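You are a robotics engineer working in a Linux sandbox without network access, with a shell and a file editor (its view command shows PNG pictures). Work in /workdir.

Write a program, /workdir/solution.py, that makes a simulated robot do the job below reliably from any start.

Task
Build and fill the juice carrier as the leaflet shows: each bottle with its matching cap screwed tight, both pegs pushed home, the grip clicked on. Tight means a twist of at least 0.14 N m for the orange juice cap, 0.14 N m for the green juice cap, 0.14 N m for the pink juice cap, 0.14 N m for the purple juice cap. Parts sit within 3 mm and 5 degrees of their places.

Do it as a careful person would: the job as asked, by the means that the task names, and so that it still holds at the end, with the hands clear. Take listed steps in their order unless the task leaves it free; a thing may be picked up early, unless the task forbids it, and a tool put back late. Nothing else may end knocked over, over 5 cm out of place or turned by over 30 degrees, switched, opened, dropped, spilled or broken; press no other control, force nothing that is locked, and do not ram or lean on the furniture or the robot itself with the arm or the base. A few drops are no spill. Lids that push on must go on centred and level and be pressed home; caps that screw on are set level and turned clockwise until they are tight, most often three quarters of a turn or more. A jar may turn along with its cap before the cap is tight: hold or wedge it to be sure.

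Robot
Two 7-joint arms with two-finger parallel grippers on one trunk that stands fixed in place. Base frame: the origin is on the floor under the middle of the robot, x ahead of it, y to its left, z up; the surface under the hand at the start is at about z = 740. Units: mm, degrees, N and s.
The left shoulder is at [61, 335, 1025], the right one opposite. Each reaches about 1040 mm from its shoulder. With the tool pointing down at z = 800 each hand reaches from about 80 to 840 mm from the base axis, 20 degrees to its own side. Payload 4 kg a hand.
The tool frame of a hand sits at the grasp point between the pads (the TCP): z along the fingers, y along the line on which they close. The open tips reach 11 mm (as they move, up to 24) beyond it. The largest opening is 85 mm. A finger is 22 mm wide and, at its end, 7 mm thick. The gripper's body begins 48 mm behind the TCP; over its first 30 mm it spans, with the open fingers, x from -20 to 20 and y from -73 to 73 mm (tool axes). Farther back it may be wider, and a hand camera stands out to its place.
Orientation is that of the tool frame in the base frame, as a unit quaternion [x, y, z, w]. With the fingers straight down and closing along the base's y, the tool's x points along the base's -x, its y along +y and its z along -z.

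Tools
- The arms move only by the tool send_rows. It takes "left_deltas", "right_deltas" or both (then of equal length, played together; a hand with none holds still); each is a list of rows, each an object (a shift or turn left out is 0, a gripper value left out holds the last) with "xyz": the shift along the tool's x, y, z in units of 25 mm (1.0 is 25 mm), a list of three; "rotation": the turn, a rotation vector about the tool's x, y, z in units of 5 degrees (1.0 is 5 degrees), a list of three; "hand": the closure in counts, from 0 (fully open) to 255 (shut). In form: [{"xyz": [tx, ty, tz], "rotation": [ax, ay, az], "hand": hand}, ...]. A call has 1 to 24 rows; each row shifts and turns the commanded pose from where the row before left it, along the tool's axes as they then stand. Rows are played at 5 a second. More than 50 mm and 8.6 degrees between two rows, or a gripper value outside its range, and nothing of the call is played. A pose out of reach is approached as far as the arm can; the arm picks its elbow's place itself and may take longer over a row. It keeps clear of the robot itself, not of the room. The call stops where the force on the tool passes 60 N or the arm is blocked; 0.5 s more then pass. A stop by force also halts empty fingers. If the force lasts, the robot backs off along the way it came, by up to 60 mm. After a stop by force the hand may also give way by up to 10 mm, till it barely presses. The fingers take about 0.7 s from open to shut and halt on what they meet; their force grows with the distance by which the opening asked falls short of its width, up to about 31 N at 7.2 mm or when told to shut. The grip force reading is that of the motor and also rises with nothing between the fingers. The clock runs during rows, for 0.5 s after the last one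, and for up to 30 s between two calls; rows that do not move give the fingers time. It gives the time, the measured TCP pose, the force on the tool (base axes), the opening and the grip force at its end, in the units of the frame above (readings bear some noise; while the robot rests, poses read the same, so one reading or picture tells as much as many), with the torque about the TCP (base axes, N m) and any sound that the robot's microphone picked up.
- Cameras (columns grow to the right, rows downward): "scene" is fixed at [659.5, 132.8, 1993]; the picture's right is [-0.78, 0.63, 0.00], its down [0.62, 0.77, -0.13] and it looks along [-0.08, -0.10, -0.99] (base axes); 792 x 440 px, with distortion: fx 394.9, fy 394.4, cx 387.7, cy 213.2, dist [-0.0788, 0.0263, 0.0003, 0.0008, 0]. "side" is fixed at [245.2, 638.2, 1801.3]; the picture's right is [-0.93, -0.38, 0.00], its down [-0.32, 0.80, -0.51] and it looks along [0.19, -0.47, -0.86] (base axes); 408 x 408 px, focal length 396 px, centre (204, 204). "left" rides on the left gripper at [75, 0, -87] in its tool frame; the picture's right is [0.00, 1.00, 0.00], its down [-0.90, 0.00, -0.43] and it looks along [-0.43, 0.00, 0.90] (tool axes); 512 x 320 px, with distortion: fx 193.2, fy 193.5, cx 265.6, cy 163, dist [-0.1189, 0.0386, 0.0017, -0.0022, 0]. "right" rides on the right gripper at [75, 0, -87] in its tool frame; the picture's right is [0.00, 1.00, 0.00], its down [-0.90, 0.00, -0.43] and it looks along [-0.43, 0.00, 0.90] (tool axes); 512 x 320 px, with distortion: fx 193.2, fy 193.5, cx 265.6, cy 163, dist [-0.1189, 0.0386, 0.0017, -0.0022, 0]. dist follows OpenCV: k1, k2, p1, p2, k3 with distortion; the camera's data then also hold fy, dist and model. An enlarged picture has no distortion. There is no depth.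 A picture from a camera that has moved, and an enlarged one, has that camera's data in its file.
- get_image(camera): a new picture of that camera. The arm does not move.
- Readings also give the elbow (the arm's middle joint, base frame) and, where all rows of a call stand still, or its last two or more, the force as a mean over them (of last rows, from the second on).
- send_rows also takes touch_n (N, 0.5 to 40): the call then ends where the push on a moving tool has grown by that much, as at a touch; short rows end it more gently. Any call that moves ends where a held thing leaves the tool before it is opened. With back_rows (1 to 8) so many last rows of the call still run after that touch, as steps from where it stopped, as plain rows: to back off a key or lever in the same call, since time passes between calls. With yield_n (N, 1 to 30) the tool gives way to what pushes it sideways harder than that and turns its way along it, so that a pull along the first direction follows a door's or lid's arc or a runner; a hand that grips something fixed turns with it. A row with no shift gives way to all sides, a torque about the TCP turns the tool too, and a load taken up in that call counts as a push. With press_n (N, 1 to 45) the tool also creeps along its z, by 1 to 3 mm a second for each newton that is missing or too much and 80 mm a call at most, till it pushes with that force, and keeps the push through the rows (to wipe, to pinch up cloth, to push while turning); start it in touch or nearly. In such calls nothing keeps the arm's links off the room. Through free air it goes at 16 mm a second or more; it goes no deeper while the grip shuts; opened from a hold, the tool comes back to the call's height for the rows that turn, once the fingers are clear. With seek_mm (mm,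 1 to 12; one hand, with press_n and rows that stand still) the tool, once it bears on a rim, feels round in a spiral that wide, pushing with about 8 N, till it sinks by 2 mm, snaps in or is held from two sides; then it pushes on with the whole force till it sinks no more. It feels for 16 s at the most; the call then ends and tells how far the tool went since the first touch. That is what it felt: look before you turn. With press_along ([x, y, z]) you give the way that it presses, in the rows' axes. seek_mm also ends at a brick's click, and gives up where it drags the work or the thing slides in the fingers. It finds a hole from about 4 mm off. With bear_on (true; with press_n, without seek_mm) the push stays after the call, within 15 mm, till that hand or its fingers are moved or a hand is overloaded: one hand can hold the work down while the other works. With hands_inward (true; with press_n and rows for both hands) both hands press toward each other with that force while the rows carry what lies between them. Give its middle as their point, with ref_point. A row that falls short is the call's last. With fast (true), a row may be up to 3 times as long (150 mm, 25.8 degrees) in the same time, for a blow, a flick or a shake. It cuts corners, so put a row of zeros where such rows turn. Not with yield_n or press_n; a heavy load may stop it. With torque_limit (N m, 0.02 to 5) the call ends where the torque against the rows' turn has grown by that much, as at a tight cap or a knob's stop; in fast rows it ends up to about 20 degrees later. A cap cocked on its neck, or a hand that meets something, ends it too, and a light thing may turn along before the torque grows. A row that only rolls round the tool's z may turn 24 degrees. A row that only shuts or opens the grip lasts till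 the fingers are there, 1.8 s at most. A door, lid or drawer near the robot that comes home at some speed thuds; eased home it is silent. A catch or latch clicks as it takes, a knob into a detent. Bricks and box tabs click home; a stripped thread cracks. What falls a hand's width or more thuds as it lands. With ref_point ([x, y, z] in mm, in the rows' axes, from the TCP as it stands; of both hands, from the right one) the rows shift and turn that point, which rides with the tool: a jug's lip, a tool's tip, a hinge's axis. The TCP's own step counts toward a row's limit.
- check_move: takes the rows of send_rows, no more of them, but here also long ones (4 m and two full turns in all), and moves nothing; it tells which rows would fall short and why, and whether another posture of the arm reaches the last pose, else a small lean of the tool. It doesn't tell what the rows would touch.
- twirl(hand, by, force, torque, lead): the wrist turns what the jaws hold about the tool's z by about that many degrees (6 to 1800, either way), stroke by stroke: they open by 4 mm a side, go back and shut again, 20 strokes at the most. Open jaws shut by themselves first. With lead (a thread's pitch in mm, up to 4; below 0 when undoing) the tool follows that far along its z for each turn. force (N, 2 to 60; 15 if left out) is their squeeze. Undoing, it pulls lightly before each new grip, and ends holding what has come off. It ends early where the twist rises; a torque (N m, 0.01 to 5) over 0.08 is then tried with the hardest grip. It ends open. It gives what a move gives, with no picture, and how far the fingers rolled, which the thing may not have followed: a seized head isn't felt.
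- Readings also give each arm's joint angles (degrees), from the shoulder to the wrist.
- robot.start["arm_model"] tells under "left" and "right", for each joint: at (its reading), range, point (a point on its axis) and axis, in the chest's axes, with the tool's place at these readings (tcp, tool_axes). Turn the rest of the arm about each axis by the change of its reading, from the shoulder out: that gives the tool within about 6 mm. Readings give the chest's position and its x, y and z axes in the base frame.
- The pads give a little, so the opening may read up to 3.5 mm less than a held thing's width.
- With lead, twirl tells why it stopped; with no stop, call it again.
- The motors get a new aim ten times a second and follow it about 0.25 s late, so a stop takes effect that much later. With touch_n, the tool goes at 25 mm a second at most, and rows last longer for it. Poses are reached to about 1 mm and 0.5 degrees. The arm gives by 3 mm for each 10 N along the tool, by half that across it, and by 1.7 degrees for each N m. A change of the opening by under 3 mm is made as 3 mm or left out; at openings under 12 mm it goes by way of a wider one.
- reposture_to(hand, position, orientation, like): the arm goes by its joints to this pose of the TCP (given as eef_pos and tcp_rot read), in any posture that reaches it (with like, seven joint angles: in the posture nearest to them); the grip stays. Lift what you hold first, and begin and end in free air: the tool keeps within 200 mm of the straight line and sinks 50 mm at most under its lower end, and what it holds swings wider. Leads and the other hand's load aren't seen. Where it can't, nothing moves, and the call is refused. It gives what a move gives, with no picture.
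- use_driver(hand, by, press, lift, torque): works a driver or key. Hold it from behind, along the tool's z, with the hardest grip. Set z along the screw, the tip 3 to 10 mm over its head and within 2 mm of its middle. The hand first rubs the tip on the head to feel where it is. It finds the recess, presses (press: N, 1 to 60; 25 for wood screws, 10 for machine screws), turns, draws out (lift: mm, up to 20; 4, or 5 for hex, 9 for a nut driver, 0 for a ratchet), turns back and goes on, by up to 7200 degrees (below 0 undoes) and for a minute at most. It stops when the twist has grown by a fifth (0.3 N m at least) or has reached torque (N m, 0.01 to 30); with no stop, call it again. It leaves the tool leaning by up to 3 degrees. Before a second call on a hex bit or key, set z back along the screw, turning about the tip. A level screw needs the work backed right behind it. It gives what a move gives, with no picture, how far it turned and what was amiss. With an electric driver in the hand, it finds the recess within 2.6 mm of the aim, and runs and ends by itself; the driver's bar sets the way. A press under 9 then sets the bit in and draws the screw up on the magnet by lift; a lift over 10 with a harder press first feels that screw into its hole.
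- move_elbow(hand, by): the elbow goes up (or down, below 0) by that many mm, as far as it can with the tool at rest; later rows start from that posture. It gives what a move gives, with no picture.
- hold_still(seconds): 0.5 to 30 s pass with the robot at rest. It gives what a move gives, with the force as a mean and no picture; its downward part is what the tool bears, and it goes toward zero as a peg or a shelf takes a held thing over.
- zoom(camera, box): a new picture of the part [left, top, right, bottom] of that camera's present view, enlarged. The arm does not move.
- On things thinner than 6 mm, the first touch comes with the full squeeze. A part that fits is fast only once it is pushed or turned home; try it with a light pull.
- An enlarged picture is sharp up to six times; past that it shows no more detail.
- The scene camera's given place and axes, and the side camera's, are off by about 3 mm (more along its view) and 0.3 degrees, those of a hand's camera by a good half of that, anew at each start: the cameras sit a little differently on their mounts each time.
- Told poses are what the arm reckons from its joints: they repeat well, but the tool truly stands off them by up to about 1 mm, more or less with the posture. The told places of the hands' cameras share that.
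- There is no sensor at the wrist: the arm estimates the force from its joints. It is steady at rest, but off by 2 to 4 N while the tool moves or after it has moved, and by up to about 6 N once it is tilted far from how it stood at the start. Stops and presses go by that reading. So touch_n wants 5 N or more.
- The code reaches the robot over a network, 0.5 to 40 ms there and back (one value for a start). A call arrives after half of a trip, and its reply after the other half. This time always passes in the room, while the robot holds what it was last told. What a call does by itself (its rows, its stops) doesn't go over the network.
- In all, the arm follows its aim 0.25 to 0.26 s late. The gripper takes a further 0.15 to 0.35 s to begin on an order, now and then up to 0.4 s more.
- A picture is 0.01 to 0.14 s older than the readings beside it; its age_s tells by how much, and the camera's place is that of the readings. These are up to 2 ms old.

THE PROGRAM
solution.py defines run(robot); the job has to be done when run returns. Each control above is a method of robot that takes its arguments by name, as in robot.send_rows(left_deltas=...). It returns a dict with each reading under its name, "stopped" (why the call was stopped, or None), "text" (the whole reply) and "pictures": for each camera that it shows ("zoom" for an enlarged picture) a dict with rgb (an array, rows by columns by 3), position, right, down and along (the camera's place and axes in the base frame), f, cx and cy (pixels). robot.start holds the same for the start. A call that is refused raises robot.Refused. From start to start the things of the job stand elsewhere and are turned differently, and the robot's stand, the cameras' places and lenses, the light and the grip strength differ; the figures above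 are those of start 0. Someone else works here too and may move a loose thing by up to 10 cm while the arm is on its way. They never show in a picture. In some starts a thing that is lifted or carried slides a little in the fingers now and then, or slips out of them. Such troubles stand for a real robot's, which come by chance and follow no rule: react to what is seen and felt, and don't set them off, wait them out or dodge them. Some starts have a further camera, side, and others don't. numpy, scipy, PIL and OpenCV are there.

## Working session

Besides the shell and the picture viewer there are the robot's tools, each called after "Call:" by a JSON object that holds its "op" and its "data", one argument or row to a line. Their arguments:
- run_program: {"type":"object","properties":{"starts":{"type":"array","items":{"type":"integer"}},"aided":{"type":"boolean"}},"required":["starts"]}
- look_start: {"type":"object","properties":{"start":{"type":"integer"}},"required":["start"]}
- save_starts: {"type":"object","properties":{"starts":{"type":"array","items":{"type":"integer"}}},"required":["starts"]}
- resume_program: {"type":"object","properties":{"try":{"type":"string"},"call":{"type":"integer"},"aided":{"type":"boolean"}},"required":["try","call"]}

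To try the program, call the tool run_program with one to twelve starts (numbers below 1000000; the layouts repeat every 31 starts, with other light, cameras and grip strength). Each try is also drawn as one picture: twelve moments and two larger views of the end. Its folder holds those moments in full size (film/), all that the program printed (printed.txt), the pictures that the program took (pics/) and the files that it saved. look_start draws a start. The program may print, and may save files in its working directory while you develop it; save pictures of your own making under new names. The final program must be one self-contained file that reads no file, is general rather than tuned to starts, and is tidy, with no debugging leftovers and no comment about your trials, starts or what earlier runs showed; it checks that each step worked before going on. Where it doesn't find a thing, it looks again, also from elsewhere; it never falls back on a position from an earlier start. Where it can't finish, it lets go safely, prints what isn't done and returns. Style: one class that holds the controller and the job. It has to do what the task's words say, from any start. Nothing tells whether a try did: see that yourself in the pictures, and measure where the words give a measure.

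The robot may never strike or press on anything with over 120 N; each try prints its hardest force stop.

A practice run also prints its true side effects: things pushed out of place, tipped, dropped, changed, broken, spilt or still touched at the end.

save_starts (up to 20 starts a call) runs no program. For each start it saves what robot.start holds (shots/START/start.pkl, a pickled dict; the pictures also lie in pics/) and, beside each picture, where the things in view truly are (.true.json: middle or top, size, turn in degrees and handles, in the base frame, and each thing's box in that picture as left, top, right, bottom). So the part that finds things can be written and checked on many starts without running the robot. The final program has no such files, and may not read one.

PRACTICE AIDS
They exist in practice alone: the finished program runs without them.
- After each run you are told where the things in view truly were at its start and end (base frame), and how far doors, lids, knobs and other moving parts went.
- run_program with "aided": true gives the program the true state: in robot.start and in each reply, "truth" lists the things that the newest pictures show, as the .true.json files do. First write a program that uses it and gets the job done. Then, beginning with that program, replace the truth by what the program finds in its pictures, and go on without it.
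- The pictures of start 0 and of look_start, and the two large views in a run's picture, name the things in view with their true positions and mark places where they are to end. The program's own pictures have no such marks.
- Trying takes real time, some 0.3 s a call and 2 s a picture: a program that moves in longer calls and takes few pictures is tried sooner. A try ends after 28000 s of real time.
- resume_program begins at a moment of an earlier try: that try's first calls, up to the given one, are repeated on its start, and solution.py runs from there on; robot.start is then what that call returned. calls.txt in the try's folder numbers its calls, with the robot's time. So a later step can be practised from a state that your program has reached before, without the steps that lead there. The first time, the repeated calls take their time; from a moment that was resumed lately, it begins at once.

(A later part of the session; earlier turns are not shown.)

Call:
{"op": "run_program", "data": {
  "starts": [50003,51151,52299,54595]
}}

```text
start 50003: the program ran to its end; ended at 1961 s after 902 calls; force stops 0; side effects: none; picture: runs/056_start50003/film.png
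truly, at the start (base frame, mm): carrier base middle [422.0, -170.0, 779.0], turned -35.0 degrees; plain slat middle [633.0, 298.0, 767.0], turned -101.0 degrees; green slat middle [598.0, 304.0, 767.0], turned -101.0 degrees; plain slat middle [702.0, 284.0, 767.0], turned -101.0 degrees; green slat middle [667.0, 291.0, 767.0], turned -101.0 degrees; cross divider middle [736.0, 278.0, 782.0], turned -101.0 degrees; handle board middle [775.0, 270.0, 844.0], turned -101.0 degrees; locking peg middle [556.0, 567.0, 748.0], turned 132.0 degrees; locking peg middle [511.0, 270.0, 748.0], turned -5.0 degrees; mango juice bottle middle [533.0, 94.0, 799.0], turned -21.0 degrees; lime juice bottle middle [693.0, 60.0, 799.0], turned -17.0 degrees; guava juice bottle middle [769.0, -467.0, 799.0], turned 80.0 degrees; grape juice bottle middle [690.0, -120.0, 799.0], turned 160.0 degrees; orange juice cap middle [571.0, -277.0, 747.0], turned -49.0 degrees; green juice cap middle [694.0, -192.0, 747.0], turned 100.0 degrees; pink juice cap middle [697.0, -333.0, 747.0], turned 83.0 degrees
truly, at the end (base frame, mm): carrier base middle [458.0, 11.0, 779.0], turned 74.0 degrees; plain slat middle [518.0, -7.0, 767.0], turned -106.0 degrees; green slat middle [518.0, -7.0, 797.0], turned -106.0 degrees; plain slat middle [398.0, 28.0, 767.0], turned -106.0 degrees; green slat middle [398.0, 28.0, 797.0], turned -106.0 degrees; cross divider middle [458.0, 11.0, 782.0], turned 164.0 degrees; handle board middle [458.0, 10.0, 844.0], turned -106.0 degrees; locking peg middle [477.0, 78.0, 800.0], turned 75.0 degrees; locking peg middle [439.0, -57.0, 799.0], turned -106.0 degrees; mango juice bottle middle [435.0, 50.0, 811.0], turned -17.0 degrees; lime juice bottle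 middle [417.0, -10.0, 811.0], turned -17.0 degrees; guava juice bottle middle [482.0, -29.0, 811.0], turned 73.0 degrees; grape juice bottle middle [499.0, 31.0, 811.0], turned 163.0 degrees; orange juice cap middle [435.0, 50.0, 865.0], turned -96.0 degrees; green juice cap middle [417.0, -10.0, 865.0], turned 142.0 degrees; pink juice cap middle [482.0, -29.0, 865.0], turned 106.0 degrees
purple cap: the purple cap slipped out of the fingers
pink cap: the pink cap slipped out of the fingers
grip: the grip slipped out of the fingers
The carrier is built and filled.

start 51151: the program ran to its end; ended at 2024 s after 879 calls; force stops 0; side effects: none; picture: runs/056_start51151/film.png
truly, at the start (base frame, mm): carrier base middle [597.0, 28.0, 779.0], turned 74.0 degrees; plain slat middle [644.0, 234.0, 767.0], turned -89.0 degrees; green slat middle [609.0, 234.0, 767.0], turned -89.0 degrees; plain slat middle [714.0, 235.0, 767.0], turned -89.0 degrees; green slat middle [679.0, 234.0, 767.0], turned -89.0 degrees; cross divider middle [749.0, 235.0, 782.0], turned -89.0 degrees; handle board middle [789.0, 235.0, 844.0], turned -89.0 degrees; locking peg middle [419.0, 110.0, 748.0], turned -38.0 degrees; locking peg middle [637.0, 333.0, 748.0], turned 8.0 degrees; mango juice bottle middle [723.0, -161.0, 799.0], turned -4.0 degrees; lime juice bottle middle [616.0, -385.0, 799.0], turned -167.0 degrees; guava juice bottle middle [545.0, -147.0, 799.0], turned -101.0 degrees; grape juice bottle middle [762.0, -29.0, 799.0], turned 178.0 degrees; orange juice cap middle [642.0, -294.0, 747.0], turned -58.0 degrees; green juice cap middle [804.0, -162.0, 747.0], turned 47.0 degrees; pink juice cap middle [636.0, -207.0, 747.0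], turned 29.0 degrees
truly, at the end (base frame, mm): carrier base middle [442.0, -4.0, 779.0], turned 78.0 degrees; plain slat middle [381.0, 9.0, 767.0], turned -102.0 degrees; green slat middle [381.0, 9.0, 797.0], turned -102.0 degrees; plain slat middle [503.0, -18.0, 767.0], turned -102.0 degrees; green slat middle [503.0, -18.0, 797.0], turned -102.0 degrees; cross divider middle [442.0, -4.0, 782.0], turned -12.0 degrees; handle board middle [442.0, -4.0, 844.0], turned -102.0 degrees; locking peg middle [427.0, -73.0, 800.0], turned -102.0 degrees; locking peg middle [457.0, 65.0, 800.0], turned 79.0 degrees; mango juice bottle middle [469.0, -42.0, 811.0], turned 77.0 degrees; lime juice bottle middle [481.0, 19.0, 811.0], turned -103.0 degrees; guava juice bottle middle [417.0, 34.0, 811.0], turned -103.0 degrees; grape juice bottle middle [403.0, -29.0, 811.0], turned 167.0 degrees; orange juice cap middle [469.0, -42.0, 865.0], turned 76.0 degrees; green juice cap middle [481.0, 19.0, 865.0], turned -95.0 degrees; pink juice cap middle [417.0, 34.0, 865.0], turned -49.0 degrees
pink cap: the pink cap slipped out of the fingers
green cap: the green cap slipped out of the fingers
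grip: the grip slipped out of the fingers
The carrier is built and filled.

start 52299: the program ran to its end; ended at 1737 s after 758 calls; force stops 0; side effects: none; picture: runs/056_start52299/film.png
truly, at the start (base frame, mm): carrier base middle [709.0, 112.0, 779.0], turned -81.0 degrees; plain slat middle [560.0, 326.0, 767.0], turned -83.0 degrees; green slat middle [526.0, 322.0, 767.0], turned -83.0 degrees; plain slat middle [630.0, 334.0, 767.0], turned -83.0 degrees; green slat middle [595.0, 330.0, 767.0], turned -83.0 degrees; cross divider middle [665.0, 338.0, 782.0], turned -83.0 degrees; handle board middle [704.0, 342.0, 844.0], turned -83.0 degrees; locking peg middle [567.0, 226.0, 748.0], turned -170.0 degrees; locking peg middle [777.0, 474.0, 748.0], turned 18.0 degrees; mango juice bottle middle [704.0, -121.0, 799.0], turned 63.0 degrees; lime juice bottle middle [571.0, 70.0, 799.0], turned 169.0 degrees; guava juice bottle middle [636.0, -19.0, 799.0], turned 112.0 degrees; grape juice bottle middle [678.0, -371.0, 799.0], turned 155.0 degrees; orange juice cap middle [663.0, -219.0, 747.0], turned 41.0 degrees; green juice cap middle [587.0, -372.0, 747.0], turned -125.0 degrees; pink juice cap middle [392.0, -131.0, 747.0], turned -127.0 degrees
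truly, at the end (base frame, mm): carrier base middle [390.0, -2.0, 779.0], turned -74.0 degrees; plain slat middle [330.0, -19.0, 767.0], turned -74.0 degrees; green slat middle [330.0, -19.0, 797.0], turned -74.0 degrees; plain slat middle [450.0, 15.0, 767.0], turned -74.0 degrees; green slat middle [450.0, 15.0, 797.0], turned -74.0 degrees; cross divider middle [390.0, -2.0, 782.0], turned 16.0 degrees; handle board middle [704.0, 342.0, 844.0], turned -83.0 degrees; locking peg middle [567.0, 226.0, 748.0], turned -170.0 degrees; locking peg middle [777.0, 474.0, 748.0], turned 18.0 degrees; mango juice bottle middle [432.0, -24.0, 811.0], turned 104.0 degrees; lime juice bottle middle [571.0, 70.0, 799.0], turned 169.0 degrees; guava juice bottle middle [349.0, 20.0, 811.0], turned -165.0 degrees; grape juice bottle middle [367.0, -42.0, 811.0], turned -164.0 degrees; orange juice cap middle [663.0, -219.0, 747.0], turned 41.0 degrees; green juice cap middle [587.0, -372.0, 747.0], turned -125.0 degrees; pink juice cap middle [392.0, -131.0, 747.0], turned -127.0 degrees
over the carrier: the plain slat 2 slipped out of the fingers
plain slat 2: BUG KeyError('plain slat 2')
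plain slat 2: the fingers missed the plain slat 2
over the carrier: the orange bottle slipped out of the fingers
orange bottle: BUG KeyError('orange bottle')
orange bottle: the orange bottle is nowhere to be seen
orange bottle: the orange bottle is nowhere to be seen
orange bottle: the orange bottle is nowhere to be seen
orange bottle: the orange bottle is nowhere to be seen
orange bottle: the orange bottle is nowhere to be seen
orange bottle: the orange bottle is nowhere to be seen
orange bottle: the orange bottle is nowhere to be seen
orange bottle: the orange bottle is nowhere to be seen
orange bottle: the orange bottle is nowhere to be seen
orange bottle: the orange bottle is nowhere to be seen
orange bottle: the orange bottle is nowhere to be seen
Not done: orange bottle, green bottle, purple cap, pink cap, orange cap, green cap, handle, peg 1, peg 2, pressing the pegs, grip, clicking the grip.

start 54595: the program ran to its end; ended at 2317 s after 1102 calls; force stops 0; side effects: none; picture: runs/056_start54595/film.png
truly, at the start (base frame, mm): carrier base middle [621.0, 45.0, 779.0], turned -133.0 degrees; plain slat middle [512.0, 263.0, 767.0], turned -96.0 degrees; green slat middle [478.0, 267.0, 767.0], turned -96.0 degrees; plain slat middle [582.0, 256.0, 767.0], turned -96.0 degrees; green slat middle [547.0, 260.0, 767.0], turned -96.0 degrees; cross divider middle [617.0, 253.0, 782.0], turned -96.0 degrees; handle board middle [657.0, 248.0, 844.0], turned -96.0 degrees; locking peg middle [812.0, 329.0, 748.0], turned -2.0 degrees; locking peg middle [527.0, 434.0, 748.0], turned 2.0 degrees; mango juice bottle middle [591.0, -102.0, 799.0], turned -87.0 degrees; lime juice bottle middle [387.0, -142.0, 799.0], turned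 122.0 degrees; guava juice bottle middle [783.0, 76.0, 799.0], turned 172.0 degrees; grape juice bottle middle [589.0, -396.0, 799.0], turned 117.0 degrees; orange juice cap middle [762.0, -395.0, 747.0], turned -52.0 degrees; green juice cap middle [663.0, -169.0, 747.0], turned 28.0 degrees; pink juice cap middle [555.0, -212.0, 747.0], turned 103.0 degrees
truly, at the end (base frame, mm): carrier base middle [425.0, 23.0, 779.0], turned -84.0 degrees; plain slat middle [362.0, 16.0, 767.0], turned -84.0 degrees; green slat middle [362.0, 16.0, 797.0], turned -84.0 degrees; plain slat middle [487.0, 29.0, 767.0], turned -84.0 degrees; green slat middle [487.0, 29.0, 797.0], turned -84.0 degrees; cross divider middle [425.0, 23.0, 782.0], turned 6.0 degrees; handle board middle [425.0, 22.0, 844.0], turned -84.0 degrees; locking peg middle [432.0, -48.0, 800.0], turned -87.0 degrees; locking peg middle [417.0, 93.0, 800.0], turned 96.0 degrees; mango juice bottle middle [462.0, -4.0, 811.0], turned 6.0 degrees; lime juice bottle middle [455.0, 59.0, 811.0], turned -175.0 degrees; guava juice bottle middle [389.0, 53.0, 811.0], turned 96.0 degrees; grape juice bottle middle [395.0, -11.0, 811.0], turned -175.0 degrees; orange juice cap middle [462.0, -4.0, 865.0], turned -74.0 degrees; green juice cap middle [455.0, 59.0, 865.0], turned 72.0 degrees; pink juice cap middle [389.0, 53.0, 865.0], turned -70.0 degrees
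over the carrier: the plain slat 1 slipped out of the fingers
plain slat 1: BUG KeyError('plain slat 1')
over the carrier: the green slat 2 slipped out of the fingers
green slat 2: BUG KeyError('green slat 2')
over the carrier: the divider slipped out of the fingers
divider: BUG KeyError('divider')
over the carrier: the purple bottle slipped out of the fingers
purple bottle: BUG KeyError('purple bottle')
over the carrier: the green bottle slipped out of the fingers
green bottle: BUG KeyError('green bottle')
green bottle: the green bottle is nowhere to be seen
green cap: the fingers missed the green cap
peg 2: the peg 2 slipped out of the fingers
grip: the grip slipped out of the fingers
The carrier is built and filled.
```

```bash
cd /workdir && cat src/e_job.py
```

```text
    # -------------------------------------------------------------- planning

    def choose(self, name, pose, goals, grasps, rise=20.0, hands=SIDE):
        """Cost, hand, grasp and goal of the best way to take a thing from that pose to one of the goals."""
        points, options = self.obstacles(name), []
        for hand, hold in itertools.product(hands, grasps):
            tool = pose @ hold["pick"]
            cost = self.effort(hand, tool)
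            if cost < np.inf:
                ready = within_reach(hand, tool @ frame(-85 * Z))
                cost = hold["cost"] + max(cost, strain(hand, frame(25 * Z) @ tool), min(20, strain(hand, ready)) / 2)
            for goal in goals if cost < np.inf else ():
                tool = goal @ hold["pose"]
                placing = max(self.effort(hand, tool), strain(hand, frame(rise * Z) @ tool))
                options.append((cost + placing, hand, hold, goal))
        best, known = (np.inf, None, None, None), {}

        def crowding(tool, width, opening):
            key = tool.tobytes()
            if key not in known:
                known[key] = self.crowding(tool, width, opening, points)
            return known[key]

        for cost, hand, hold, goal in sorted(options, key=rank):
            if cost >= best[0]:
                break
            cost += crowding(pose @ hold["pick"], hold["width"], hold["opening"])
            if cost < best[0]:
                cost += crowding(frame(3 * Z) @ goal @ hold["pose"], hold["width"], min(85, hold["width"] + 8))
            if cost < best[0]:
                best = (cost, hand, hold, goal)
        return best

    def free_places(self, name, hands=SIDE, taken=None):
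        """Poses on the table with room round them, away from the base or from the taken pose, the handiest first."""
        grid = np.array(list(itertools.product(range(330, 760, 25), range(-450, 451, 25))), float)
        taken = place_of(self.pose("base") if taken is None else taken)
        room = np.minimum(cKDTree(self.obstacles(name)[:, :2]).query(grid)[0], norm(grid - taken[:2], axis=1) - 150)
        room -= norm(model_of(name)["corners"][:, :2], axis=1).max()
        here = place_of(self.pose(name))[:2]
        taker = max(hands, key=lambda hand: SIDE[hand] * here[1])
        spans = [norm(grid - SHOULDER[:2] * (1, side), axis=1) for side in (SIDE[taker], np.sign(here[1]))]
        cost = np.abs(spans[0] - 520) + 2 * (spans[1] - 650).clip(0)
        cost += 0.6 * norm(grid - here, axis=1) + 4 * (70 - room).clip(0)
        places = []
        for k in np.argsort(cost):
            if room[k] > 20 and len(places) < 4 and all(norm(grid[k] - other) > 70 for other in places):
                places.append(grid[k])
        return [frame((*place, self.table), yaw) for place in places for yaw in range(0, 360, 30)]

    def plan(self, name, goals, rise, hands=SIDE):
        """Hand, grasp and goal to take a part to one of the goals. An awkward one is first moved to a better place."""
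        kind = kind_of(name)
        cost, *choice = self.choose(name, self.pose(name), goals, GRASPS[kind], rise, hands)
        if cost > 9 and name not in RACK_SLOTS and not self.is_on_neck(name):
            stops = [(self.choose(name, place, goals, GRASPS[kind], rise, hands)[0], place)
                     for place in self.free_places(name, hands) if yaw_of(place) % 360 < SYMMETRY[kind] - 1]
            least = min([later for later, _ in stops], default=np.inf)
            places = [place @ frame(yaw=yaw) for later, place in stops if later <= least + 2
                      for yaw in range(0, 360, SYMMETRY[kind])]
            first, *move = self.choose(name, self.pose(name), places, ROUGH_GRASPS[kind])
            if max(first, least) + 3 < cost:
                self.relocate(name, *move)
                self.survey(name)
                cost, *choice = self.choose(name, self.pose(name), goals, GRASPS[kind], rise, hands)
        if cost == np.inf:
            self.make_room(name)
        return choice

    def way_from(self, name, taken):
        """Cost, hand, grasp and goal of the best way to move a thing away from that pose."""
        return self.choose(name, self.pose(name), self.free_places(name, taken=taken), ROUGH_GRASPS[kind_of(name)])

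    def make_room(self, name):
        """For a part that cannot be gripped: moves its nearest neighbour away or drags it clear. Ends this attempt."""
        skin = apply(self.pose(name), model_of(name)["skin"])
        staying = (name, "base", "rack", "leaflet", "handle", *self.built)
        distances = {other: cKDTree(skin).query(self.corners(other))[0].min() for other in self.things
                     if other not in staying and not self.has_fallen(other)}
        for other in sorted(distances, key=distances.get):
            cost, *move = self.way_from(other, self.pose(name)) if distances[other] < 70 else [np.inf]
            if cost < np.inf:
                self.relocate(other, *move)
                break
        else:
            if self.is_loose(name) and np.ptp(skin[:, 2]) < 55:
                self.drag(name, *self.way_to_drag(name))
        raise Setback(f"there was no room to grip the {name}")

    def way_to_drag(self, name):
        """Hand, pose with the shut fingers on top of a low part, and the shift that takes it into the open."""
        skin, points = apply(self.pose(name), model_of(name)["skin"]), self.obstacles(name)
        top, room, options = skin[skin[:, 2] > skin[:, 2].max() - 2].mean(0), cKDTree(points), []
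        for heading in range(0, 360, 20):
            shift = apply(frame(yaw=heading), 60 * X)
            gaps = [min(40, room.query(skin + share * shift)[0].min()) for share in (0, 0.15, 0.3, 0.6, 1)]
            cost = abs((top + shift)[0] - 520) / 3 + max(0, abs((top + shift)[1]) - 450)
            options.append((cost - gaps[-1] - 3 * min(gaps[1:]), heading, shift))
        shift, options = min(options)[2], []
        for hand, heading, lean, spin in itertools.product(SIDE, range(0, 360, 45), (0, 25, 50), range(0, 360, 60)):
            tool = frame(top, heading) @ turn(lean * Y) @ DOWN @ frame(-20 * Z, spin)
            tool = frame((top[2] - lowest_point(tool, 0)) * Z) @ tool
            cost = lean / 10 + sum(self.effort(hand, frame(way) @ tool) for way in (30 * Z, shift))
            options.append((cost, hand, tool))
        for cost, hand, tool in sorted(options, key=rank):
            stations = [frame(way) @ tool for way in (30 * Z, 0 * Z, shift / 2, shift)]
            if cost < np.inf and min(self.clearance(station, 0, points) for station in stations) > 3:
                return hand, tool, shift
        raise Setback(f"the {name} is out of reach")

    def drag(self, name, hand, tool, shift):
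        self.reach(hand, frame(30 * Z) @ tool, 0)
        self.slide(hand, frame(-14 * Z) @ tool, 3, touch_n=6)
        self.slide(hand, frame(shift - Z) @ self.aim[hand], 5)
        self.doubt(name)
        self.slide(hand, frame(30 * Z) @ self.aim[hand], 10)

    def seats(self, name, *seats):
        """The poses that a part may have in those seats in the base."""
        yaws = range(0, 360, SYMMETRY[kind_of(name)])
        return [self.pose("base") @ seat @ frame(yaw=yaw) for seat in seats for yaw in yaws]

    # -------------------------------------------------------------- picking and placing

    def observe(self, name, views, shift, angle):
        """Notes exactly where pictures show a thing."""
        result = self.refine(name, views, shift, angle)
        loose = self.is_loose(name)
        if result["count"] < 30 and not loose:
            return
        if result["support"] < 0.3 or (loose and result["share"] < 0.25):
            self.doubt(name)
            raise Setback(f"the {name} is not where it was")
        self.note(name, result["pose"])

    def inspect(self, hand, name, tool, shift=4.0, angle=4.0):
        """Looks at a thing from that pose of the hand."""
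        self.reach(hand, tool)
        self.observe(name, [self.picture(hand, self.corners(name), 20)], shift, angle)

    def grip(self, hand, name, hold):
        """Goes in with the open fingers and shuts them on a thing."""
        tool = self.pose(name) @ hold["pick"]
        tool = frame(max(0, self.table + 0.8 - lowest_point(tool, hold["width"])) * Z) @ tool
        self.slide(hand, tool @ frame(-40 * Z), gap=hold["opening"])
        arrived = self.slide(hand, tool, 10, touch_n=8)
        if arrived:
            self.set_gap(hand, 0)
        if not (arrived and -4 < self.gap(hand) - hold["width"] < hold["slack"]):
            self.set_gap(hand, hold["opening"])
            if self.has_fallen(name):
                self.missed[hand].append(tool)
            self.doubt(name)
            raise Setback(f"the fingers {'missed' if arrived else 'met something beside'} the {name}")
        along = place_of(inv(self.pose(name) @ hold["pick"]) @ self.tool(hand)) * (1, 0, 1)
        self.held[hand] = name, frame(-along) @ inv(hold["pose"])
        self.grip_gap[hand] = min(self.gap(hand), hold["width"])

    def take(self, hand, name, hold):
        """Looks at a thing from close by, grips it and lifts it. A cap stays on its bottle."""
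        self.inspect(hand, name, self.pose(name) @ hold["pick"] @ frame(-85 * Z))
        self.grip(hand, name, hold)
        way = self.pose(name)[:3, 2] if name in self.racked else Z
        self.origin, self.racked = self.things.pop(name), [other for other in self.racked if other != name]
        if not self.is_on_neck(name):
            self.slide(hand, frame((30 if name == "handle" else 25) * way) @ self.aim[hand], 10)

    def let_go(self, hand, opening, back=45.0):
        """Opens the fingers and draws them back."""
        if self.held[hand]:
            name = self.held[hand][0]
            self.things[name], self.held[hand] = self.pose(name), None
        self.set_gap(hand, opening)
        self.slide(hand, within_reach(hand, self.aim[hand] @ frame(-back * Z)), 20)

    def carry(self, hand, goal):
        """Takes the held thing to that pose."""
        tool = goal @ inv(self.held[hand][1])
        if is_level(tool) != is_level(self.aim[hand]):
            self.prepare(hand, tool)
        self.travel(hand, tool)

    def lower(self, hand, goal, step=5.0, touch=6.0):
        """Moves the held thing straight to that pose, or till it touches. Returns how far it is short."""
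        tool = goal @ inv(self.held[hand][1])
        way = unit(place_of(tool) - place_of(self.aim[hand]))
        self.slide(hand, tool, step, touch_n=touch)
        return (place_of(tool) - place_of(self.tool(hand))) @ way

    def set_down(self, hand, goal):
        """Puts the held thing down at that pose."""
        name = self.held[hand][0]
        self.carry(hand, frame(25 * Z) @ goal)
        self.check_load(hand, [self.picture(hand, self.corners(name), 20)])
        self.carry(hand, frame(22 * Z) @ goal)
        self.lower(hand, frame(-1.5 * Z) @ goal)
        self.let_go(hand, self.gap(hand) + (10 if name in RACK_SLOTS else 24))
        self.things[name] = goal

    def put_aside(self, hand):
        """Stands the held thing on a free place, or else puts it back where it was."""
        (name, held), points = self.held[hand], self.obstacles(self.held[hand][0])
        places = [] if name in ("base", "handle") else self.free_places(name, [hand])
        costs = [self.effort(hand, place @ inv(held)) for place in places]
        costs = [cost + self.crowding(frame(3 * Z) @ place @ inv(held), self.gap(hand), self.gap(hand), points)
                 if cost < 30 else cost for cost, place in zip(costs, places)]
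        self.set_down(hand, [*places, self.origin][np.argmin([*costs, 30])])

    def relocate(self, name, hand, hold, goal):
        if hand is None:
            raise Setback(f"there is no way to move the {name}")
        self.take(hand, name, hold)
        self.set_down(hand, goal)

    def check_load(self, hand, views):
        """Fits the held thing to pictures: it may have slid or swung between the pads, a board even far."""
        name, axes = self.held[hand][0], self.tool(hand) @ frame(16 * Z)
        near = (0.3, 0.4, 1.2, 0.4, 0.8, 0.4) if len(views) == 1 else (1.4, 0.5, 2, 0.5, 2, 0.5)
        swung = [moved(self.pose(name), axes, (0, 0, 0, 0, angle, 0)) for angle in range(-54, 55, 12)
                 if name in RACK_SLOTS and len(views) > 1]
        result = fit_twice(model_of(name), self.pose(name), views, near, (4, 0.5, 5, 0.5, 6, 0.5), axes,
                           self.bodies(name), swung)
        self.seen(name, views, result)
        self.held[hand] = (name, inv(self.tool(hand)) @ result["pose"])

    def side_view(self, hand, host, *names):
        """A picture of things by that hand's camera, made to agree with what is known of the host's pose."""
        view, model = self.picture(hand, self.corners(host, *names), 5), model_of(host)
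        result = fit(model, self.pose(host), [view], (1.2, 1.2, 1.2, 0.1, 0.1, 0.1),
                     frame(apply(self.pose(host), model["middle"])), self.bodies(host))
        self.seen(host, [view], result)
        if result["support"] > 0.4:
            view = {**view, "pose": self.pose(host) @ inv(result["pose"]) @ view["pose"]}
        return view

    def watch(self, hand, name, later):
        """Takes the free hand to where it sees the other's load from the side. Returns whether it got there."""
        points, across = apply(self.pose(name), model_of(name)["edges"][:, 0]), self.aim[OTHER[hand]][:3, 1]
        post = self.vantage(hand, points[::len(points) // 50], lambda ray: abs(ray @ across), name, later)
        if post is not None:
            with contextlib.suppress(Setback):
                self.prepare(hand, post)
                self.travel(hand, post, 85)
                return True
        self.park(hand)
        return False

    def line_up(self, hand, hosts, place, seat):
        """Carries the held part to a place before its seat, both relative to the last host. Both hands look at them."""
        (name, held), other = self.held[hand], OTHER[hand]
        self.carry(hand, self.pose(hosts[-1]) @ place)
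        seated = self.pose(hosts[-1]) @ seat @ inv(held)
        watched = self.watch(other, name, [seated, seated @ frame(-70 * Z)])
        for _ in range(3):
            self.carry(hand, self.pose(hosts[-1]) @ place)
            views = [self.picture(hand, self.corners(name, *hosts), 3)]
            for host in hosts:
                self.observe(host, views, 1.5, 1.5)
            self.check_load(hand, [*views, self.side_view(other, hosts[0], name)] if watched else views)
            error = inv(self.pose(hosts[-1]) @ place) @ self.pose(name)
            if norm(rotvec_of(error)) > 15:
                raise Setback(f"the {name} has turned in the fingers")
            if norm(place_of(error)) < 7 and norm(rotvec_of(error)) < 4:
                return

    def ease_in(self, hand, start, depth, radius):
        """Lowers the held part from that pose in small loops, so that it finds the edges of its opening.
< truncated lines 269-488 >
...ht,), 25 * Y)

    def fit_divider(self, name):
        seat = frame(12 * Z, 90)
        if name in self.racked and abs((inv(self.pose("rack")) @ self.pose(name))[0, 3]) < 20:
            self.free_divider(seat)
        self.insert(name, [seat], (60, 8), 95 * X)

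    def free_divider(self, seat):
        """Slides the divider along its slot till one end stands out far enough from the handle board to be gripped."""
        start, points, options = self.pose("divider"), self.obstacles("divider"), []
        for side in (-1, 1):
            end = start @ frame(42 * side * X)
            later = min(100, self.choose("divider", end, self.seats("divider", seat), GRASPS["divider"], 68)[0])
            for hand, pitch, roll in itertools.product(SIDE, (-20, -30, -40), (0, 8, -8)):
                pusher = frame((-72 * side, 0, 52)) @ turn(roll * X) @ grasp((0, 0, 0), 0, 0, 90, pitch)["pose"]
                cost = sum(self.effort(hand, tool) + max(0, 10 - self.clearance(tool, 0, points))
                           for tool in (start @ pusher, end @ pusher))
                options.append((cost + later + abs(roll) / 4, hand, side, pusher))
        _, hand, side, pusher = min(options, key=rank)
        self.inspect(hand, "divider", start @ pusher @ frame(-85 * Z))
        start = self.pose("divider")
        ready = start @ frame(-7 * side * X) @ pusher
        self.slide(hand, ready @ frame(-45 * Z), gap=0)
        if not self.slide(hand, ready, 10, touch_n=8):
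            raise Setback("the fingers met something beside the divider")
        self.slide(hand, start @ frame(42 * side * X) @ pusher, 6, touch_n=8)
        self.things["divider"] = start @ frame((inv(start) @ self.tool(hand) @ inv(pusher))[0, 3] * X)
        self.slide(hand, self.aim[hand] @ frame(-45 * Z))

    def fit_bottle(self, name):
        self.insert(name, [frame((*CELLS[name.split()[0]], 12))], (66, 8), 0 * X, slant=3)

    def fit_cap(self, name):
        bottle = name.replace("cap", "bottle")
        seats = [self.pose(bottle) @ frame(CAP_HEIGHT * Z, yaw) for yaw in range(0, 360, 30)]
        hand, hold, goal = self.plan(name, seats, 20)
        seat = inv(self.pose(bottle)) @ goal
        self.take(hand, name, hold)
        for _ in range(3):
            on_neck = self.is_on_neck(name)
            if not on_neck:
                self.line_up(hand, ["base", bottle], seat @ frame(27 * Z - 40 * hold["pose"][:3, 0]), seat)
                goal = self.pose(bottle) @ seat
                self.carry(hand, goal @ frame(22 * Z))
                on_neck = self.feed(hand, goal @ frame(4.5 * Z), (7.5,))
            if on_neck and self.screw_on(hand, hold, goal[2, 3]):
                break
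            self.slide(hand, frame(20 * Z) @ self.aim[hand], 3)
        else:
            raise Setback(f"the {name} does not screw on")
        self.let_go(hand, 50)
        self.things[name] = self.pose(bottle) @ seat
        self.built.append(name)
        self.inspect(hand, "base", self.aim[hand] @ frame(-50 * Z), 5, 6)

    def regrip(self, hand, tool):
        """Takes the cap anew from that pose, while it sits on the neck."""
        self.set_gap(hand, 50)
        self.slide(hand, tool, 3, touch_n=8)
        self.set_gap(hand, 0)
        self.check_hold(hand)

    def screw_on(self, hand, hold, height):
        """Turns the held cap till it is tight at that height. If it does not run down, it is taken off again.

        The tool is first set square over the neck, as a leaning one climbs off the cap while it turns.
        """
        name = self.held[hand][0]
        goal = frame((*place_of(self.pose(name))[:2], height), yaw_of(self.pose(name)))
        square = goal @ hold["pose"]
        self.lower(hand, goal @ frame(-3 * Z), 2)
        self.regrip(hand, frame(3.5 * Z) @ square)
        self.held[hand] = name, inv(hold["pose"])
        reply = self.call("twirl", hand=hand, by=900, force=20, torque=TIGHT, lead=PITCH)
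        self.reset_aim(hand)
        self.regrip(hand, frame((square - self.aim[hand])[2, 3] * Z) @ self.aim[hand])
        if "twist" not in str(reply["stopped"]) or reply["fingers rolled"] < 270:
            self.call("twirl", hand=hand, by=-600, force=20, lead=-PITCH)
            self.reset_aim(hand)
            self.set_gap(hand, 0)
            return False
        # Last turns with the hardest grip, till the twist is felt to last or the whole carrier has turned along.
        for _ in range(4):
            rows = [{}] * 2 + [{"rotation": [0, 0, 0.3]}] * 4 + [{}] * 2
            twist = self.call("send_rows", **{f"{hand}_deltas": rows}, press_n=8)[f"{hand}_moment"][2]
            if twist - reply[f"{hand}_moment"][2] > TIGHT:
                break
        self.reset_aim(hand)
        self.slide(hand, self.aim[hand] @ frame(-1.5 * Z, -8), 1)      # the bottle stands square in its cell again
        return True

    def fit_handle(self, name):
        self.insert(name, [frame(12 * Z)], (66, 30, 8), 60 * Z)

    def wall(self, hand):
        """The base's pose, turned so that its x axis points out of the peg hole on that hand's side."""
        base = self.pose("base")
        return base @ frame(yaw=0 if base[1, 0] * SIDE[hand] > 0 else 180)

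    def peg_in(self, hand):
        """The peg that is in the hole on that hand's side."""
        back = inv(self.wall(hand))
        return next((peg for peg in PEGS if peg in self.built and (back @ self.pose(peg))[0, 3] > 0), None)

    def stand_by(self, hand, x, gap, distance):
        """Brings the finger tips level with the peg hole, that far from touching at x. Returns the touching pose."""
        touching = self.wall(hand) @ grasp((x, 0, 59.5), gap, gap, 180, -25, inset=0)["pose"] @ frame(11 * X)
        clear, near = [frame(d * self.wall(hand)[:3, 0]) @ touching for d in (distance + 12, distance)]
        self.prepare(hand, clear)
        self.travel(hand, clear @ frame(-60 * Z), gap)
        if not self.slide(hand, clear, 12, touch_n=8):
            raise Setback("the fingers met something beside the carrier")
        self.slide(hand, near, 6)
        return touching

    def squeeze(self, hand, home):
        """Pushes a peg till the tool is at home, while the other hand backs the carrier. Returns what is left."""
        other, inward = OTHER[hand], -self.wall(hand)[:3, 0]
        backing = self.stand_by(other, WALL, 44, 3)
        start = dict(self.aim)
        for advance in np.arange(3, 50, 2.5):
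            free = self.slide_both({hand: frame(advance * inward) @ start[hand],
                                    other: frame(-advance * inward) @ start[other]}, 4)
            short = place_of(home - self.tool(hand) + self.tool(other) - backing) @ inward
            push = (self.force(other) - self.force(hand)) @ inward / 2
            if not free or short < -6 or push > (40 if 2 < short < 16 else 26):
                break
        self.slide_both({arm: self.tool(arm) for arm in SIDE}, 4)
        self.note("base", frame(place_of(self.tool(other) - backing) @ inward * inward) @ self.pose("base"))
        self.slide(other, frame(12 * inward) @ self.aim[other], 6)
        self.slide(other, self.aim[other] @ frame(-60 * Z), 20)
        return short

    def fit_peg(self, name):
        """Pushes a peg into a free hole, with the hand on that side."""
        leftmost = max((peg for peg in PEGS if peg in self.things), key=lambda peg: self.pose(peg)[1, 3])
        hand = min(SIDE, key=lambda hand: (self.peg_in(hand) is not None, (hand == "left") != (name == leftmost)))
        seat = inv(self.pose("base")) @ self.wall(hand) @ frame(PEG_SEAT)
        _, hold, _ = self.plan(name, [self.pose("base") @ seat @ frame(10 * X)], 20, [hand])
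        self.take(hand, name, hold)
        self.carry(hand, self.pose("base") @ seat @ frame((100, 0, 15)))
        for _ in range(3):
            self.line_up(hand, ["base"], seat @ frame(32 * X), seat)
            self.slide(hand, self.pose("base") @ seat @ frame(24 * X) @ inv(self.held[hand][1]), 3)
            self.lower(hand, self.pose("base") @ seat @ frame(12 * X), 1.5, 15)
            self.observe("base", [self.picture(hand, self.corners(name, "base"), 3)], 4, 3)
            if self.squeeze(hand, self.pose("base") @ seat @ inv(self.held[hand][1])) < 15:
                break
            self.slide(hand, frame(15 * self.pose(name)[:3, 0]) @ self.aim[hand], 3)
        else:
            raise Setback(f"the {name} does not go in")
        self.let_go(hand, 30)
        self.built.append(name)

    def peg_standing_out(self, hand):
        """How far the peg on that hand's side is from home, as seen from straight above."""
        seat = self.wall(hand) @ frame(PEG_SEAT)
        self.reach(hand, upright_tool(hand, place_of(seat) + 180 * Z) @ frame(-75 * X))
        return self.misfit(hand, self.peg_in(hand), inv(self.pose("base")) @ seat)[0, 3]

    def press_pegs(self, _):
        """Looks at both pegs, and pushes with the shut fingers on one that is not home."""
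        for hand in SIDE:
            distance = self.peg_standing_out(hand)
            if distance > 1.3:
                self.squeeze(hand, self.stand_by(hand, PEG_SEAT[0] + 8.75, 0, distance + 3))
                self.slide(hand, frame(12 * self.wall(hand)[:3, 0]) @ self.aim[hand], 6)
                self.slide(hand, self.aim[hand] @ frame(-60 * Z), 20)
                if self.peg_standing_out(hand) > 2.2:
                    raise Setback("a peg is not home")

    def fit_grip(self, name):
        self.sounds.clear()
        hand, hold, goal = self.plan(name, self.seats(name, frame(183 * Z)), 30)
        seat = inv(self.pose("handle")) @ goal
        self.take(hand, name, hold)
        self.line_up(hand, ["handle"], seat @ frame((0, 25, 24)), seat)
        goal = self.pose("handle") @ seat
        self.carry(hand, goal @ frame(24 * Z))
        self.ease_in(hand, goal @ frame(17 * Z), 6, 0.8)
        if self.lower(hand, goal @ frame(-2 * Z), 2, 7) > 8:
            raise Setback("the grip does not go over the handle")
        self.let_go(hand, 28, 30)
        self.things[name] = goal
        self.built.append(name)

    def click_grip(self, name):
        """Presses the grip down with the shut fingers till it snaps in."""
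        tips = [grasp((0, 0, 20), 0, 0, yaw, inset=0)["pose"] for yaw in (0, 180)]
        _, hand, tip = min(((self.effort(hand, self.pose(name) @ tip), hand, tip) for hand in SIDE for tip in tips),
                           key=rank)
        self.inspect(hand, name, self.pose(name) @ tip @ frame(-70 * Z), 2, 2)
        pusher = self.pose(name) @ tip
        self.slide(hand, pusher @ frame(-30 * Z), gap=0)
        self.slide(hand, pusher @ frame(-5 * Z), 10)
        for depth in range(0, 42, 3):
            self.aim[hand], rows = pusher @ frame(depth * Z), rows_along(self.aim[hand], [pusher @ frame(depth * Z)])
            if self.call("send_rows", **{f"{hand}_deltas": rows})["stopped"]:
                self.reset_aim(hand)
            if self.reading["stopped"] or self.force(hand)[2] > (20 if self.sounds else 50):
                break
        self.slide(hand, pusher @ frame(-70 * Z), 15)
        if not self.sounds:
            raise Setback("the grip did not click")

    # -------------------------------------------------------------- the job

    def recover(self):
        """After a setback: draws the hands back, and puts down what is held."""
        for hand, load in sorted(self.held.items(), key=lambda item: item[1] is not None):
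            self.reset_aim(hand)
            way = -50 * self.aim[hand][:3, 2]
            if load:
                way = 35 * self.pose(load[0])[:3, 0] if load[0] in PEGS else 80 * Z
            if self.aim[hand][2, 3] < self.table + 250:
                self.slide(hand, within_reach(hand, frame(way) @ self.aim[hand]), 10, touch_n=15)
        for hand in SIDE:
            if self.held[hand]:
                name = self.held[hand][0]
                self.park(OTHER[hand])
                if kind_of(name) in PINCH_LINES and not self.astray:
                    self.survey("base")
                self.put_aside(hand)
                if kind_of(name) in PINCH_LINES:
                    self.doubt(name)

    def clear_hands(self):
        """Lowers whatever is still held onto the table or what stands on it, lets go, and takes both hands away."""
        for hand in SIDE:
            if self.held[hand]:
                self.reset_aim(hand)
                corners = self.corners(self.held[hand][0])
                inward = corners.mean(0)[:2].clip((400, -520), (900, 520)) - corners.mean(0)[:2]
                for way in ((*inward, 0), (self.table - corners[:, 2].min()) * Z):
                    self.slide(hand, frame(way) @ self.aim[hand], 10, touch_n=6)
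                self.let_go(hand, self.gap(hand) + 12)
        self.park_both()

    def steps(self):
        """The steps that are still to do, in the leaflet's order: title, the thing that it needs, and method."""
        parts = [(f"{colour} slat {k}", self.fit_slat) for colour in ("plain", "green") for k in (1, 2)]
        parts += [("divider", self.fit_divider), *[(f"{colour} bottle", self.fit_bottle) for colour in CELLS]]
        parts += [*[(f"{colour} cap", self.fit_cap) for colour in CELLS], ("handle", self.fit_handle)]
        parts += [(peg, self.fit_peg) for peg in PEGS]
        steps = [("placing the base", "base", self.place_base), *[(name, name, step) for name, step in parts],
                 ("pressing the pegs", "base", self.press_pegs),
                 ("grip", "grip", self.fit_grip), ("clicking the grip", "grip", self.click_grip)]
        return [step for step in steps if step[0] not in self.built + self.finished]

    def attempt(self, title, action):
        try:
            action()
        except (Setback, self.robot.Refused, ValueError, LookupError, cv2.error) as trouble:
            print(f"{title}: {trouble}")
            return False
        return True

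    def do_step(self, title, name, step):
        self.survey(name)
        for other in KIT:
            for _ in range(4):
                if self.has_fallen(other):
                    self.turn_up(other)
        step(name)
        if title != name:
            self.finished.append(title)

    def run(self):
        setbacks = []
        while self.steps():
            title, name, step = self.steps()[0]
            if not self.attempt(title, lambda: self.do_step(title, name, step)):
                setbacks.append(title)
                recovered = any(self.attempt("drawing back", self.recover) for _ in range(3))
                if not recovered or setbacks.count(title) > 11:
                    break
        any(self.attempt("clearing the hands", self.clear_hands) for _ in range(3))
        left = [title for title, _, _ in self.steps()]
        print(f"Not done: {', '.join(left)}." if left else "The carrier is built and filled.")
```

```bash
cd /workdir && sed -n 265,495p src/e_job.py
```

```text
                return

    def ease_in(self, hand, start, depth, radius):
        """Lowers the held part from that pose in small loops, so that it finds the edges of its opening.

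        A slat's loops are longer than wide, as its ends are hard to see. Returns whether the part sank freely.
        """
        name, back = self.held[hand][0], inv(self.held[hand][1])
        radii = np.array([radius + (kind_of(name) == "slat"), radius])
        self.slide(hand, start @ back, 15)
        height, poses = self.tool(hand)[2, 3], []
        for k, share in enumerate(np.linspace(0, 1, 3 * int(depth) + 1)[1:]):
            x, y = radii * (np.cos(1.25 * k), np.sin(1.25 * k)) * min(1, 3 * np.sin(np.pi * share))
            poses.append(start @ frame((x, y, -depth * share)) @ back)
        return self.follow(hand, poses, touch_n=8) and height - self.tool(hand)[2, 3] > depth - 1.8

    def feed(self, hand, goal, mouths):
        """Lowers the held part into its seat, circling at the heights of the mouths and wherever it catches."""
        name, mouths, catches = self.held[hand][0], list(mouths), 0
        while catches < 3:
            if mouths:
                start = goal @ frame((mouths.pop(0) + 2) * Z)
                free = self.pose(name)[2, 3] < start[2, 3] + 8 or self.lower(hand, start) < 2
                free = free and self.ease_in(hand, start, min(7, start[2, 3] - goal[2, 3]), 1 + 0.6 * catches)
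            else:
                free = self.lower(hand, goal @ frame(-1 * Z)) < 4
                if free:
                    return True
            if not free:
                catches += 1
                mouths.insert(0, self.pose(name)[2, 3] - goal[2, 3] + 3)
        return False

    def misfit(self, hand, name, seat):
        """Looks at a part in the carrier and notes its pose. Returns that pose relative to its seat."""
        views = [self.picture(hand, self.corners("base", name), 5)]
        self.observe("base", views, 3, 2)
        self.things[name] = self.pose("base") @ seat
        if norm(place_of(self.aim[OTHER[hand]]) - place_of(self.pose(name))) < 400:
            views.append(self.side_view(OTHER[hand], "base", name))
        crooked = [self.pose(name) @ about(63 * side * X, turn(side * angle * Y))
                   for side in (-1, 1) for angle in (8, 16, 24, 32) if kind_of(name) == "slat"]
        result = fit_twice(model_of(name), self.pose(name), views, (1.5, 1.5, 1.5, 1, 1, 2), (6, 3, 6, 2, 3, 4),
                           others=self.bodies(name), rivals=crooked)
        result["share"] = paint_share(views[0], model_of(name), paint_of(name), result["pose"], self.bodies(name))
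        self.seen(name, views, result)
        if result["weakest"] < 0.38 or result["share"] < 0.12:
            self.lose(name)
            raise Setback(f"the {name} is not in its seat")
        self.things[name] = result["pose"]
        self.astray.pop(name, None)
        return inv(self.pose("base") @ seat) @ result["pose"]

    def confirm(self, hand, name, seat):
        """Counts a part as built if it is seen to sit in its seat."""
        error = self.misfit(hand, name, seat)
        if norm(place_of(error)) > 5 or norm(rotvec_of(error)) > 6:
            raise Setback(f"the {name} does not sit right")
        self.things[name] = self.pose("base") @ seat
        self.built.append(name)

    # -------------------------------------------------------------- fallen parts

    def resting(self, name, pose):
        """The part turned like that pose, on the table over the origin."""
        pose = frame(-place_of(pose)) @ pose
        return frame((self.table - apply(pose, model_of(name)["corners"])[:, 2].min()) * Z) @ pose

    def pinches_for(self, name, *poses):
        """The holds in which the hand comes from above when the part has any of these poses."""
        return [hold for hold in pinches(kind_of(name)) if all(from_above(pose, hold, self.table) for pose in poses)]

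    def way_to_rest(self, name, rest, later):
        """Cost, hand, grasp, goal and start of the best way to lay a fallen part down in that way on a free place.

        The place is one from which the part can well be turned on, into one of the later rests.
        """
        goals = [place @ frame(-self.table * Z) @ rest for place in self.free_places(name)]
        holds = [(extra + hold["cost"], inv(rest) @ pose @ hold["pose"], hold) for extra, other in later
                 for pose in same_poses(name, rest) for hold in self.pinches_for(name, other, pose)]
        holds = [{**hold, "cost": cost, "pose": tool, "pick": tool} for cost, tool, hold in sorted(holds, key=rank)]
        costs = [self.choose(name, goal, [goal], holds[:40])[0] for goal in goals]
        goals = [goal for goal, cost in zip(goals, costs) if cost <= min(costs) + 6]
        options = [(*self.choose(name, pose, goals, self.pinches_for(name, rest, pose)), pose)
                   for pose in same_poses(name, self.pose(name))]
        return min(options, key=rank)

    def turn_up(self, name):
        """Stands a fallen part upright, with one hand or from hand to hand; or else lays it down so that it can be."""
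        pose, upright = self.pose(name), [(0, frame(self.table * Z))]
        sides = [(25, self.resting(name, turn(rotvec))) for rotvec in SIDE_TURNS.get(kind_of(name), [])]
        options = []
        for rests, later in ((upright, []), (sides, upright), ([(50, self.resting(name, pose))], upright + sides),
                             ([(100, self.resting(name, pose))], [])):
            for extra, rest in rests:
                if all(option[0] > extra for option in options):
                    cost, *way = self.way_to_rest(name, rest, later)
                    options.append((cost + extra, *way))
        if name in RACK_SLOTS:
            holds = [hold for hold in self.pinches_for(name, pose)
                     if hold["width"] > 6 and partners(name, hold["pose"], hold["width"])]
            cost, hand, hold, _ = self.choose(name, pose, [pose], holds)
            options.append((cost / 2 + 15, hand, hold, None, pose))
        cost, hand, hold, goal, self.things[name] = min(options, key=rank)
        if cost == np.inf:
            self.make_room(name)
        elif goal is not None:
            self.relocate(name, hand, hold, goal)
        else:
            self.take(hand, name, hold)
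            self.hand_over(hand)
            self.put_aside(OTHER[hand])

    def meeting(self, giver):
        """The pose in the air at which the other hand can best take over the held board, and its hold."""
        (name, held), taker = self.held[giver], OTHER[giver]
        points, options = self.obstacles(name)[::2], []
        for hold in partners(name, inv(held), round(self.gap(giver))):
            level = swing(-inv(held)[:3, 2] - hold["pose"][:3, 2], Z) @ frame(-model_of(name)["middle"])
            for x, y, height, yaw in itertools.product((380, 480), (-120, 0, 120), (90, 170, 260), range(0, 360, 20)):
                pose = frame((x, y, self.table + height), yaw) @ level
                tools = {giver: pose @ inv(held), taker: pose @ hold["pose"]}
                cost = sum(self.effort(hand, tools[hand] @ frame(-back * Z)) for hand in SIDE for back in (0, 85))
                options.append((cost + hold["cost"] + height / 50, tools, pose, hold))
        for cost, tools, pose, hold in sorted(options, key=rank):
            if cost < np.inf and arms_apart(tools) > 200 and all(
                    self.clearance(tools[hand], 60, points, self.held[hand]) > 25 for hand in SIDE):
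                return pose, hold
        raise Setback(f"there is no room to hand over the {name}")

    def hand_over(self, giver):
        name, taker = self.held[giver][0], OTHER[giver]
        pose, hold = self.meeting(giver)
        self.carry(giver, pose)
        self.prepare(taker, pose @ hold["pose"])
        self.travel(taker, pose @ hold["pose"] @ frame(-85 * Z), 85)
        self.check_load(giver, [self.picture(hand, self.corners(name), 15) for hand in SIDE])
        self.grip(taker, name, hold)
        self.held[giver] = None
        self.set_gap(giver, self.gap(giver) + 16)
        self.slide(giver, self.aim[giver] @ frame(-70 * Z), 20)
        self.park(giver)

    # -------------------------------------------------------------- the steps of the leaflet

    def working_place(self):
        """A place for the base that both hands reach well, and the loose things that are in the way there."""
        room = np.array([[(-92, -88, 0), (92, 88, 40)], [(-100, -135, 60), (100, 135, 300)]], float)
        bodies = {name: apply(pose, model_of(name)["skin"][::3]) for name, pose in self.things.items()
                  if name != "base"}
        options = []
        for x, y in itertools.product(range(400, 541, 20), range(-100, 61, 20)):
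            spot = frame((x, y, self.table), 105)
            free = {name: box_distance(apply(inv(spot), points), room) for name, points in bodies.items()}
            blocking = [name for name in free if free[name] < 3]
            cost = norm((x - 450, 1.5 * y)) + 4 * max(0, 20 - min(v for v in free.values() if v >= 3))
            cost += sum(1e4 if name in ("leaflet", "rack", *self.racked) else 110 for name in blocking)
            options.append((cost, spot, blocking))
        return min(options, key=rank)[1:]

    def place_base(self, name):
        """Brings the base within reach of both hands, with its peg holes to the left and right."""
        if self.scene_error is None:
            before = self.pose(name)
            hand = "left" if before[1, 3] > 0 else "right"
            self.inspect(hand, name, upright_tool(hand, place_of(before) + 190 * Z), 8, 3)
            self.scene_error = frame((place_of(self.pose(name)) - place_of(before)) * (1, 1, 0))
            self.things.update({other: self.scene_error @ pose for other, pose in self.things.items() if other != name})
        spot, blocking = self.working_place()
        for other in blocking:
            self.relocate(other, *self.way_from(other, spot)[1:])
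            self.survey(name)
        error = inv(spot) @ self.pose(name)
        if norm(place_of(error)) > 8 or abs(wrap(yaw_of(error), 180)) > 6:
            hand, *move = self.choose(name, self.pose(name), [spot, spot @ frame(yaw=180)], GRASPS[name])[1:]
            self.relocate(name, hand, *move)
        for hand in sorted(SIDE, key=lambda hand: abs(self.aim[hand][1, 3])):
            self.calibrate(hand)

    def insert(self, name, seats, mouths, aside, slant=0.0):
        """Takes a part and lowers it into one of the seats in the base.

        It is lined up that far aside of the seat. With a slant it goes in foot outward, along the outer walls.
        """
        hand, hold, goal = self.plan(name, self.seats(name, *seats), mouths[0] + 8)
        seat = inv(self.pose("base")) @ goal
        outward = np.sign(place_of(seat) + 1)
        chute = moved(seat, frame(place_of(seat)), slant * np.r_[0.75 * outward, np.cross(outward, Z)])
        above = chute @ frame((mouths[0] + 8) * Z)
        if is_level(goal @ hold["pose"]):
            self.inspect(hand, "base", upright_tool(hand, place_of(self.pose("base")) + 200 * Z))
        self.take(hand, name, hold)
        for _ in range(3):
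            self.line_up(hand, ["base"], frame(aside * outward) @ above, seat)
            if self.put_in(hand, above, chute, mouths):
                break
            self.slide(hand, self.pose("base") @ above @ inv(self.held[hand][1]), 15)
        else:
            raise Setback(f"the {name} does not go in")
        if slant and self.held[hand]:
            self.slide(hand, self.aim[hand] @ self.held[hand][1] @ inv(chute) @ seat @ inv(self.held[hand][1]), 3)
        self.let_go(hand, hold["width"] + 8, 70)
        self.confirm(hand, name, seat)

    def put_in(self, hand, above, chute, mouths):
        """Lowers the held part into the base. Returns whether it went down, in the fingers or out of them."""
        try:
            self.carry(hand, self.pose("base") @ above)
            return self.feed(hand, self.pose("base") @ chute, mouths)
        except Setback as trouble:
            if self.held[hand]:
                raise
            print(f"over the carrier: {trouble}")
            return True

    def free_seats(self, name, seats):
        taken = [place_of(inv(self.pose("base")) @ self.pose(other)) for other in self.built
                 if kind_of(other) == kind_of(name)]
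        return [seat for seat in seats if all(norm(place_of(seat) - place) > 25 for place in taken)]

    def fit_slat(self, name):
        height = 12 if "plain" in name else 42
        seats = self.free_seats(name, [frame((0, y, height)) for y in (62.25, -62.25)])
        self.insert(name, seats, (78 - height,), 25 * Y)

    def fit_divider(self, name):
        seat = frame(12 * Z, 90)
        if name in self.racked and abs((inv(self.pose("rack")) @ self.pose(name))[0, 3]) < 20:
            self.free_divider(seat)
        self.insert(name, [seat], (60, 8), 95 * X)
```

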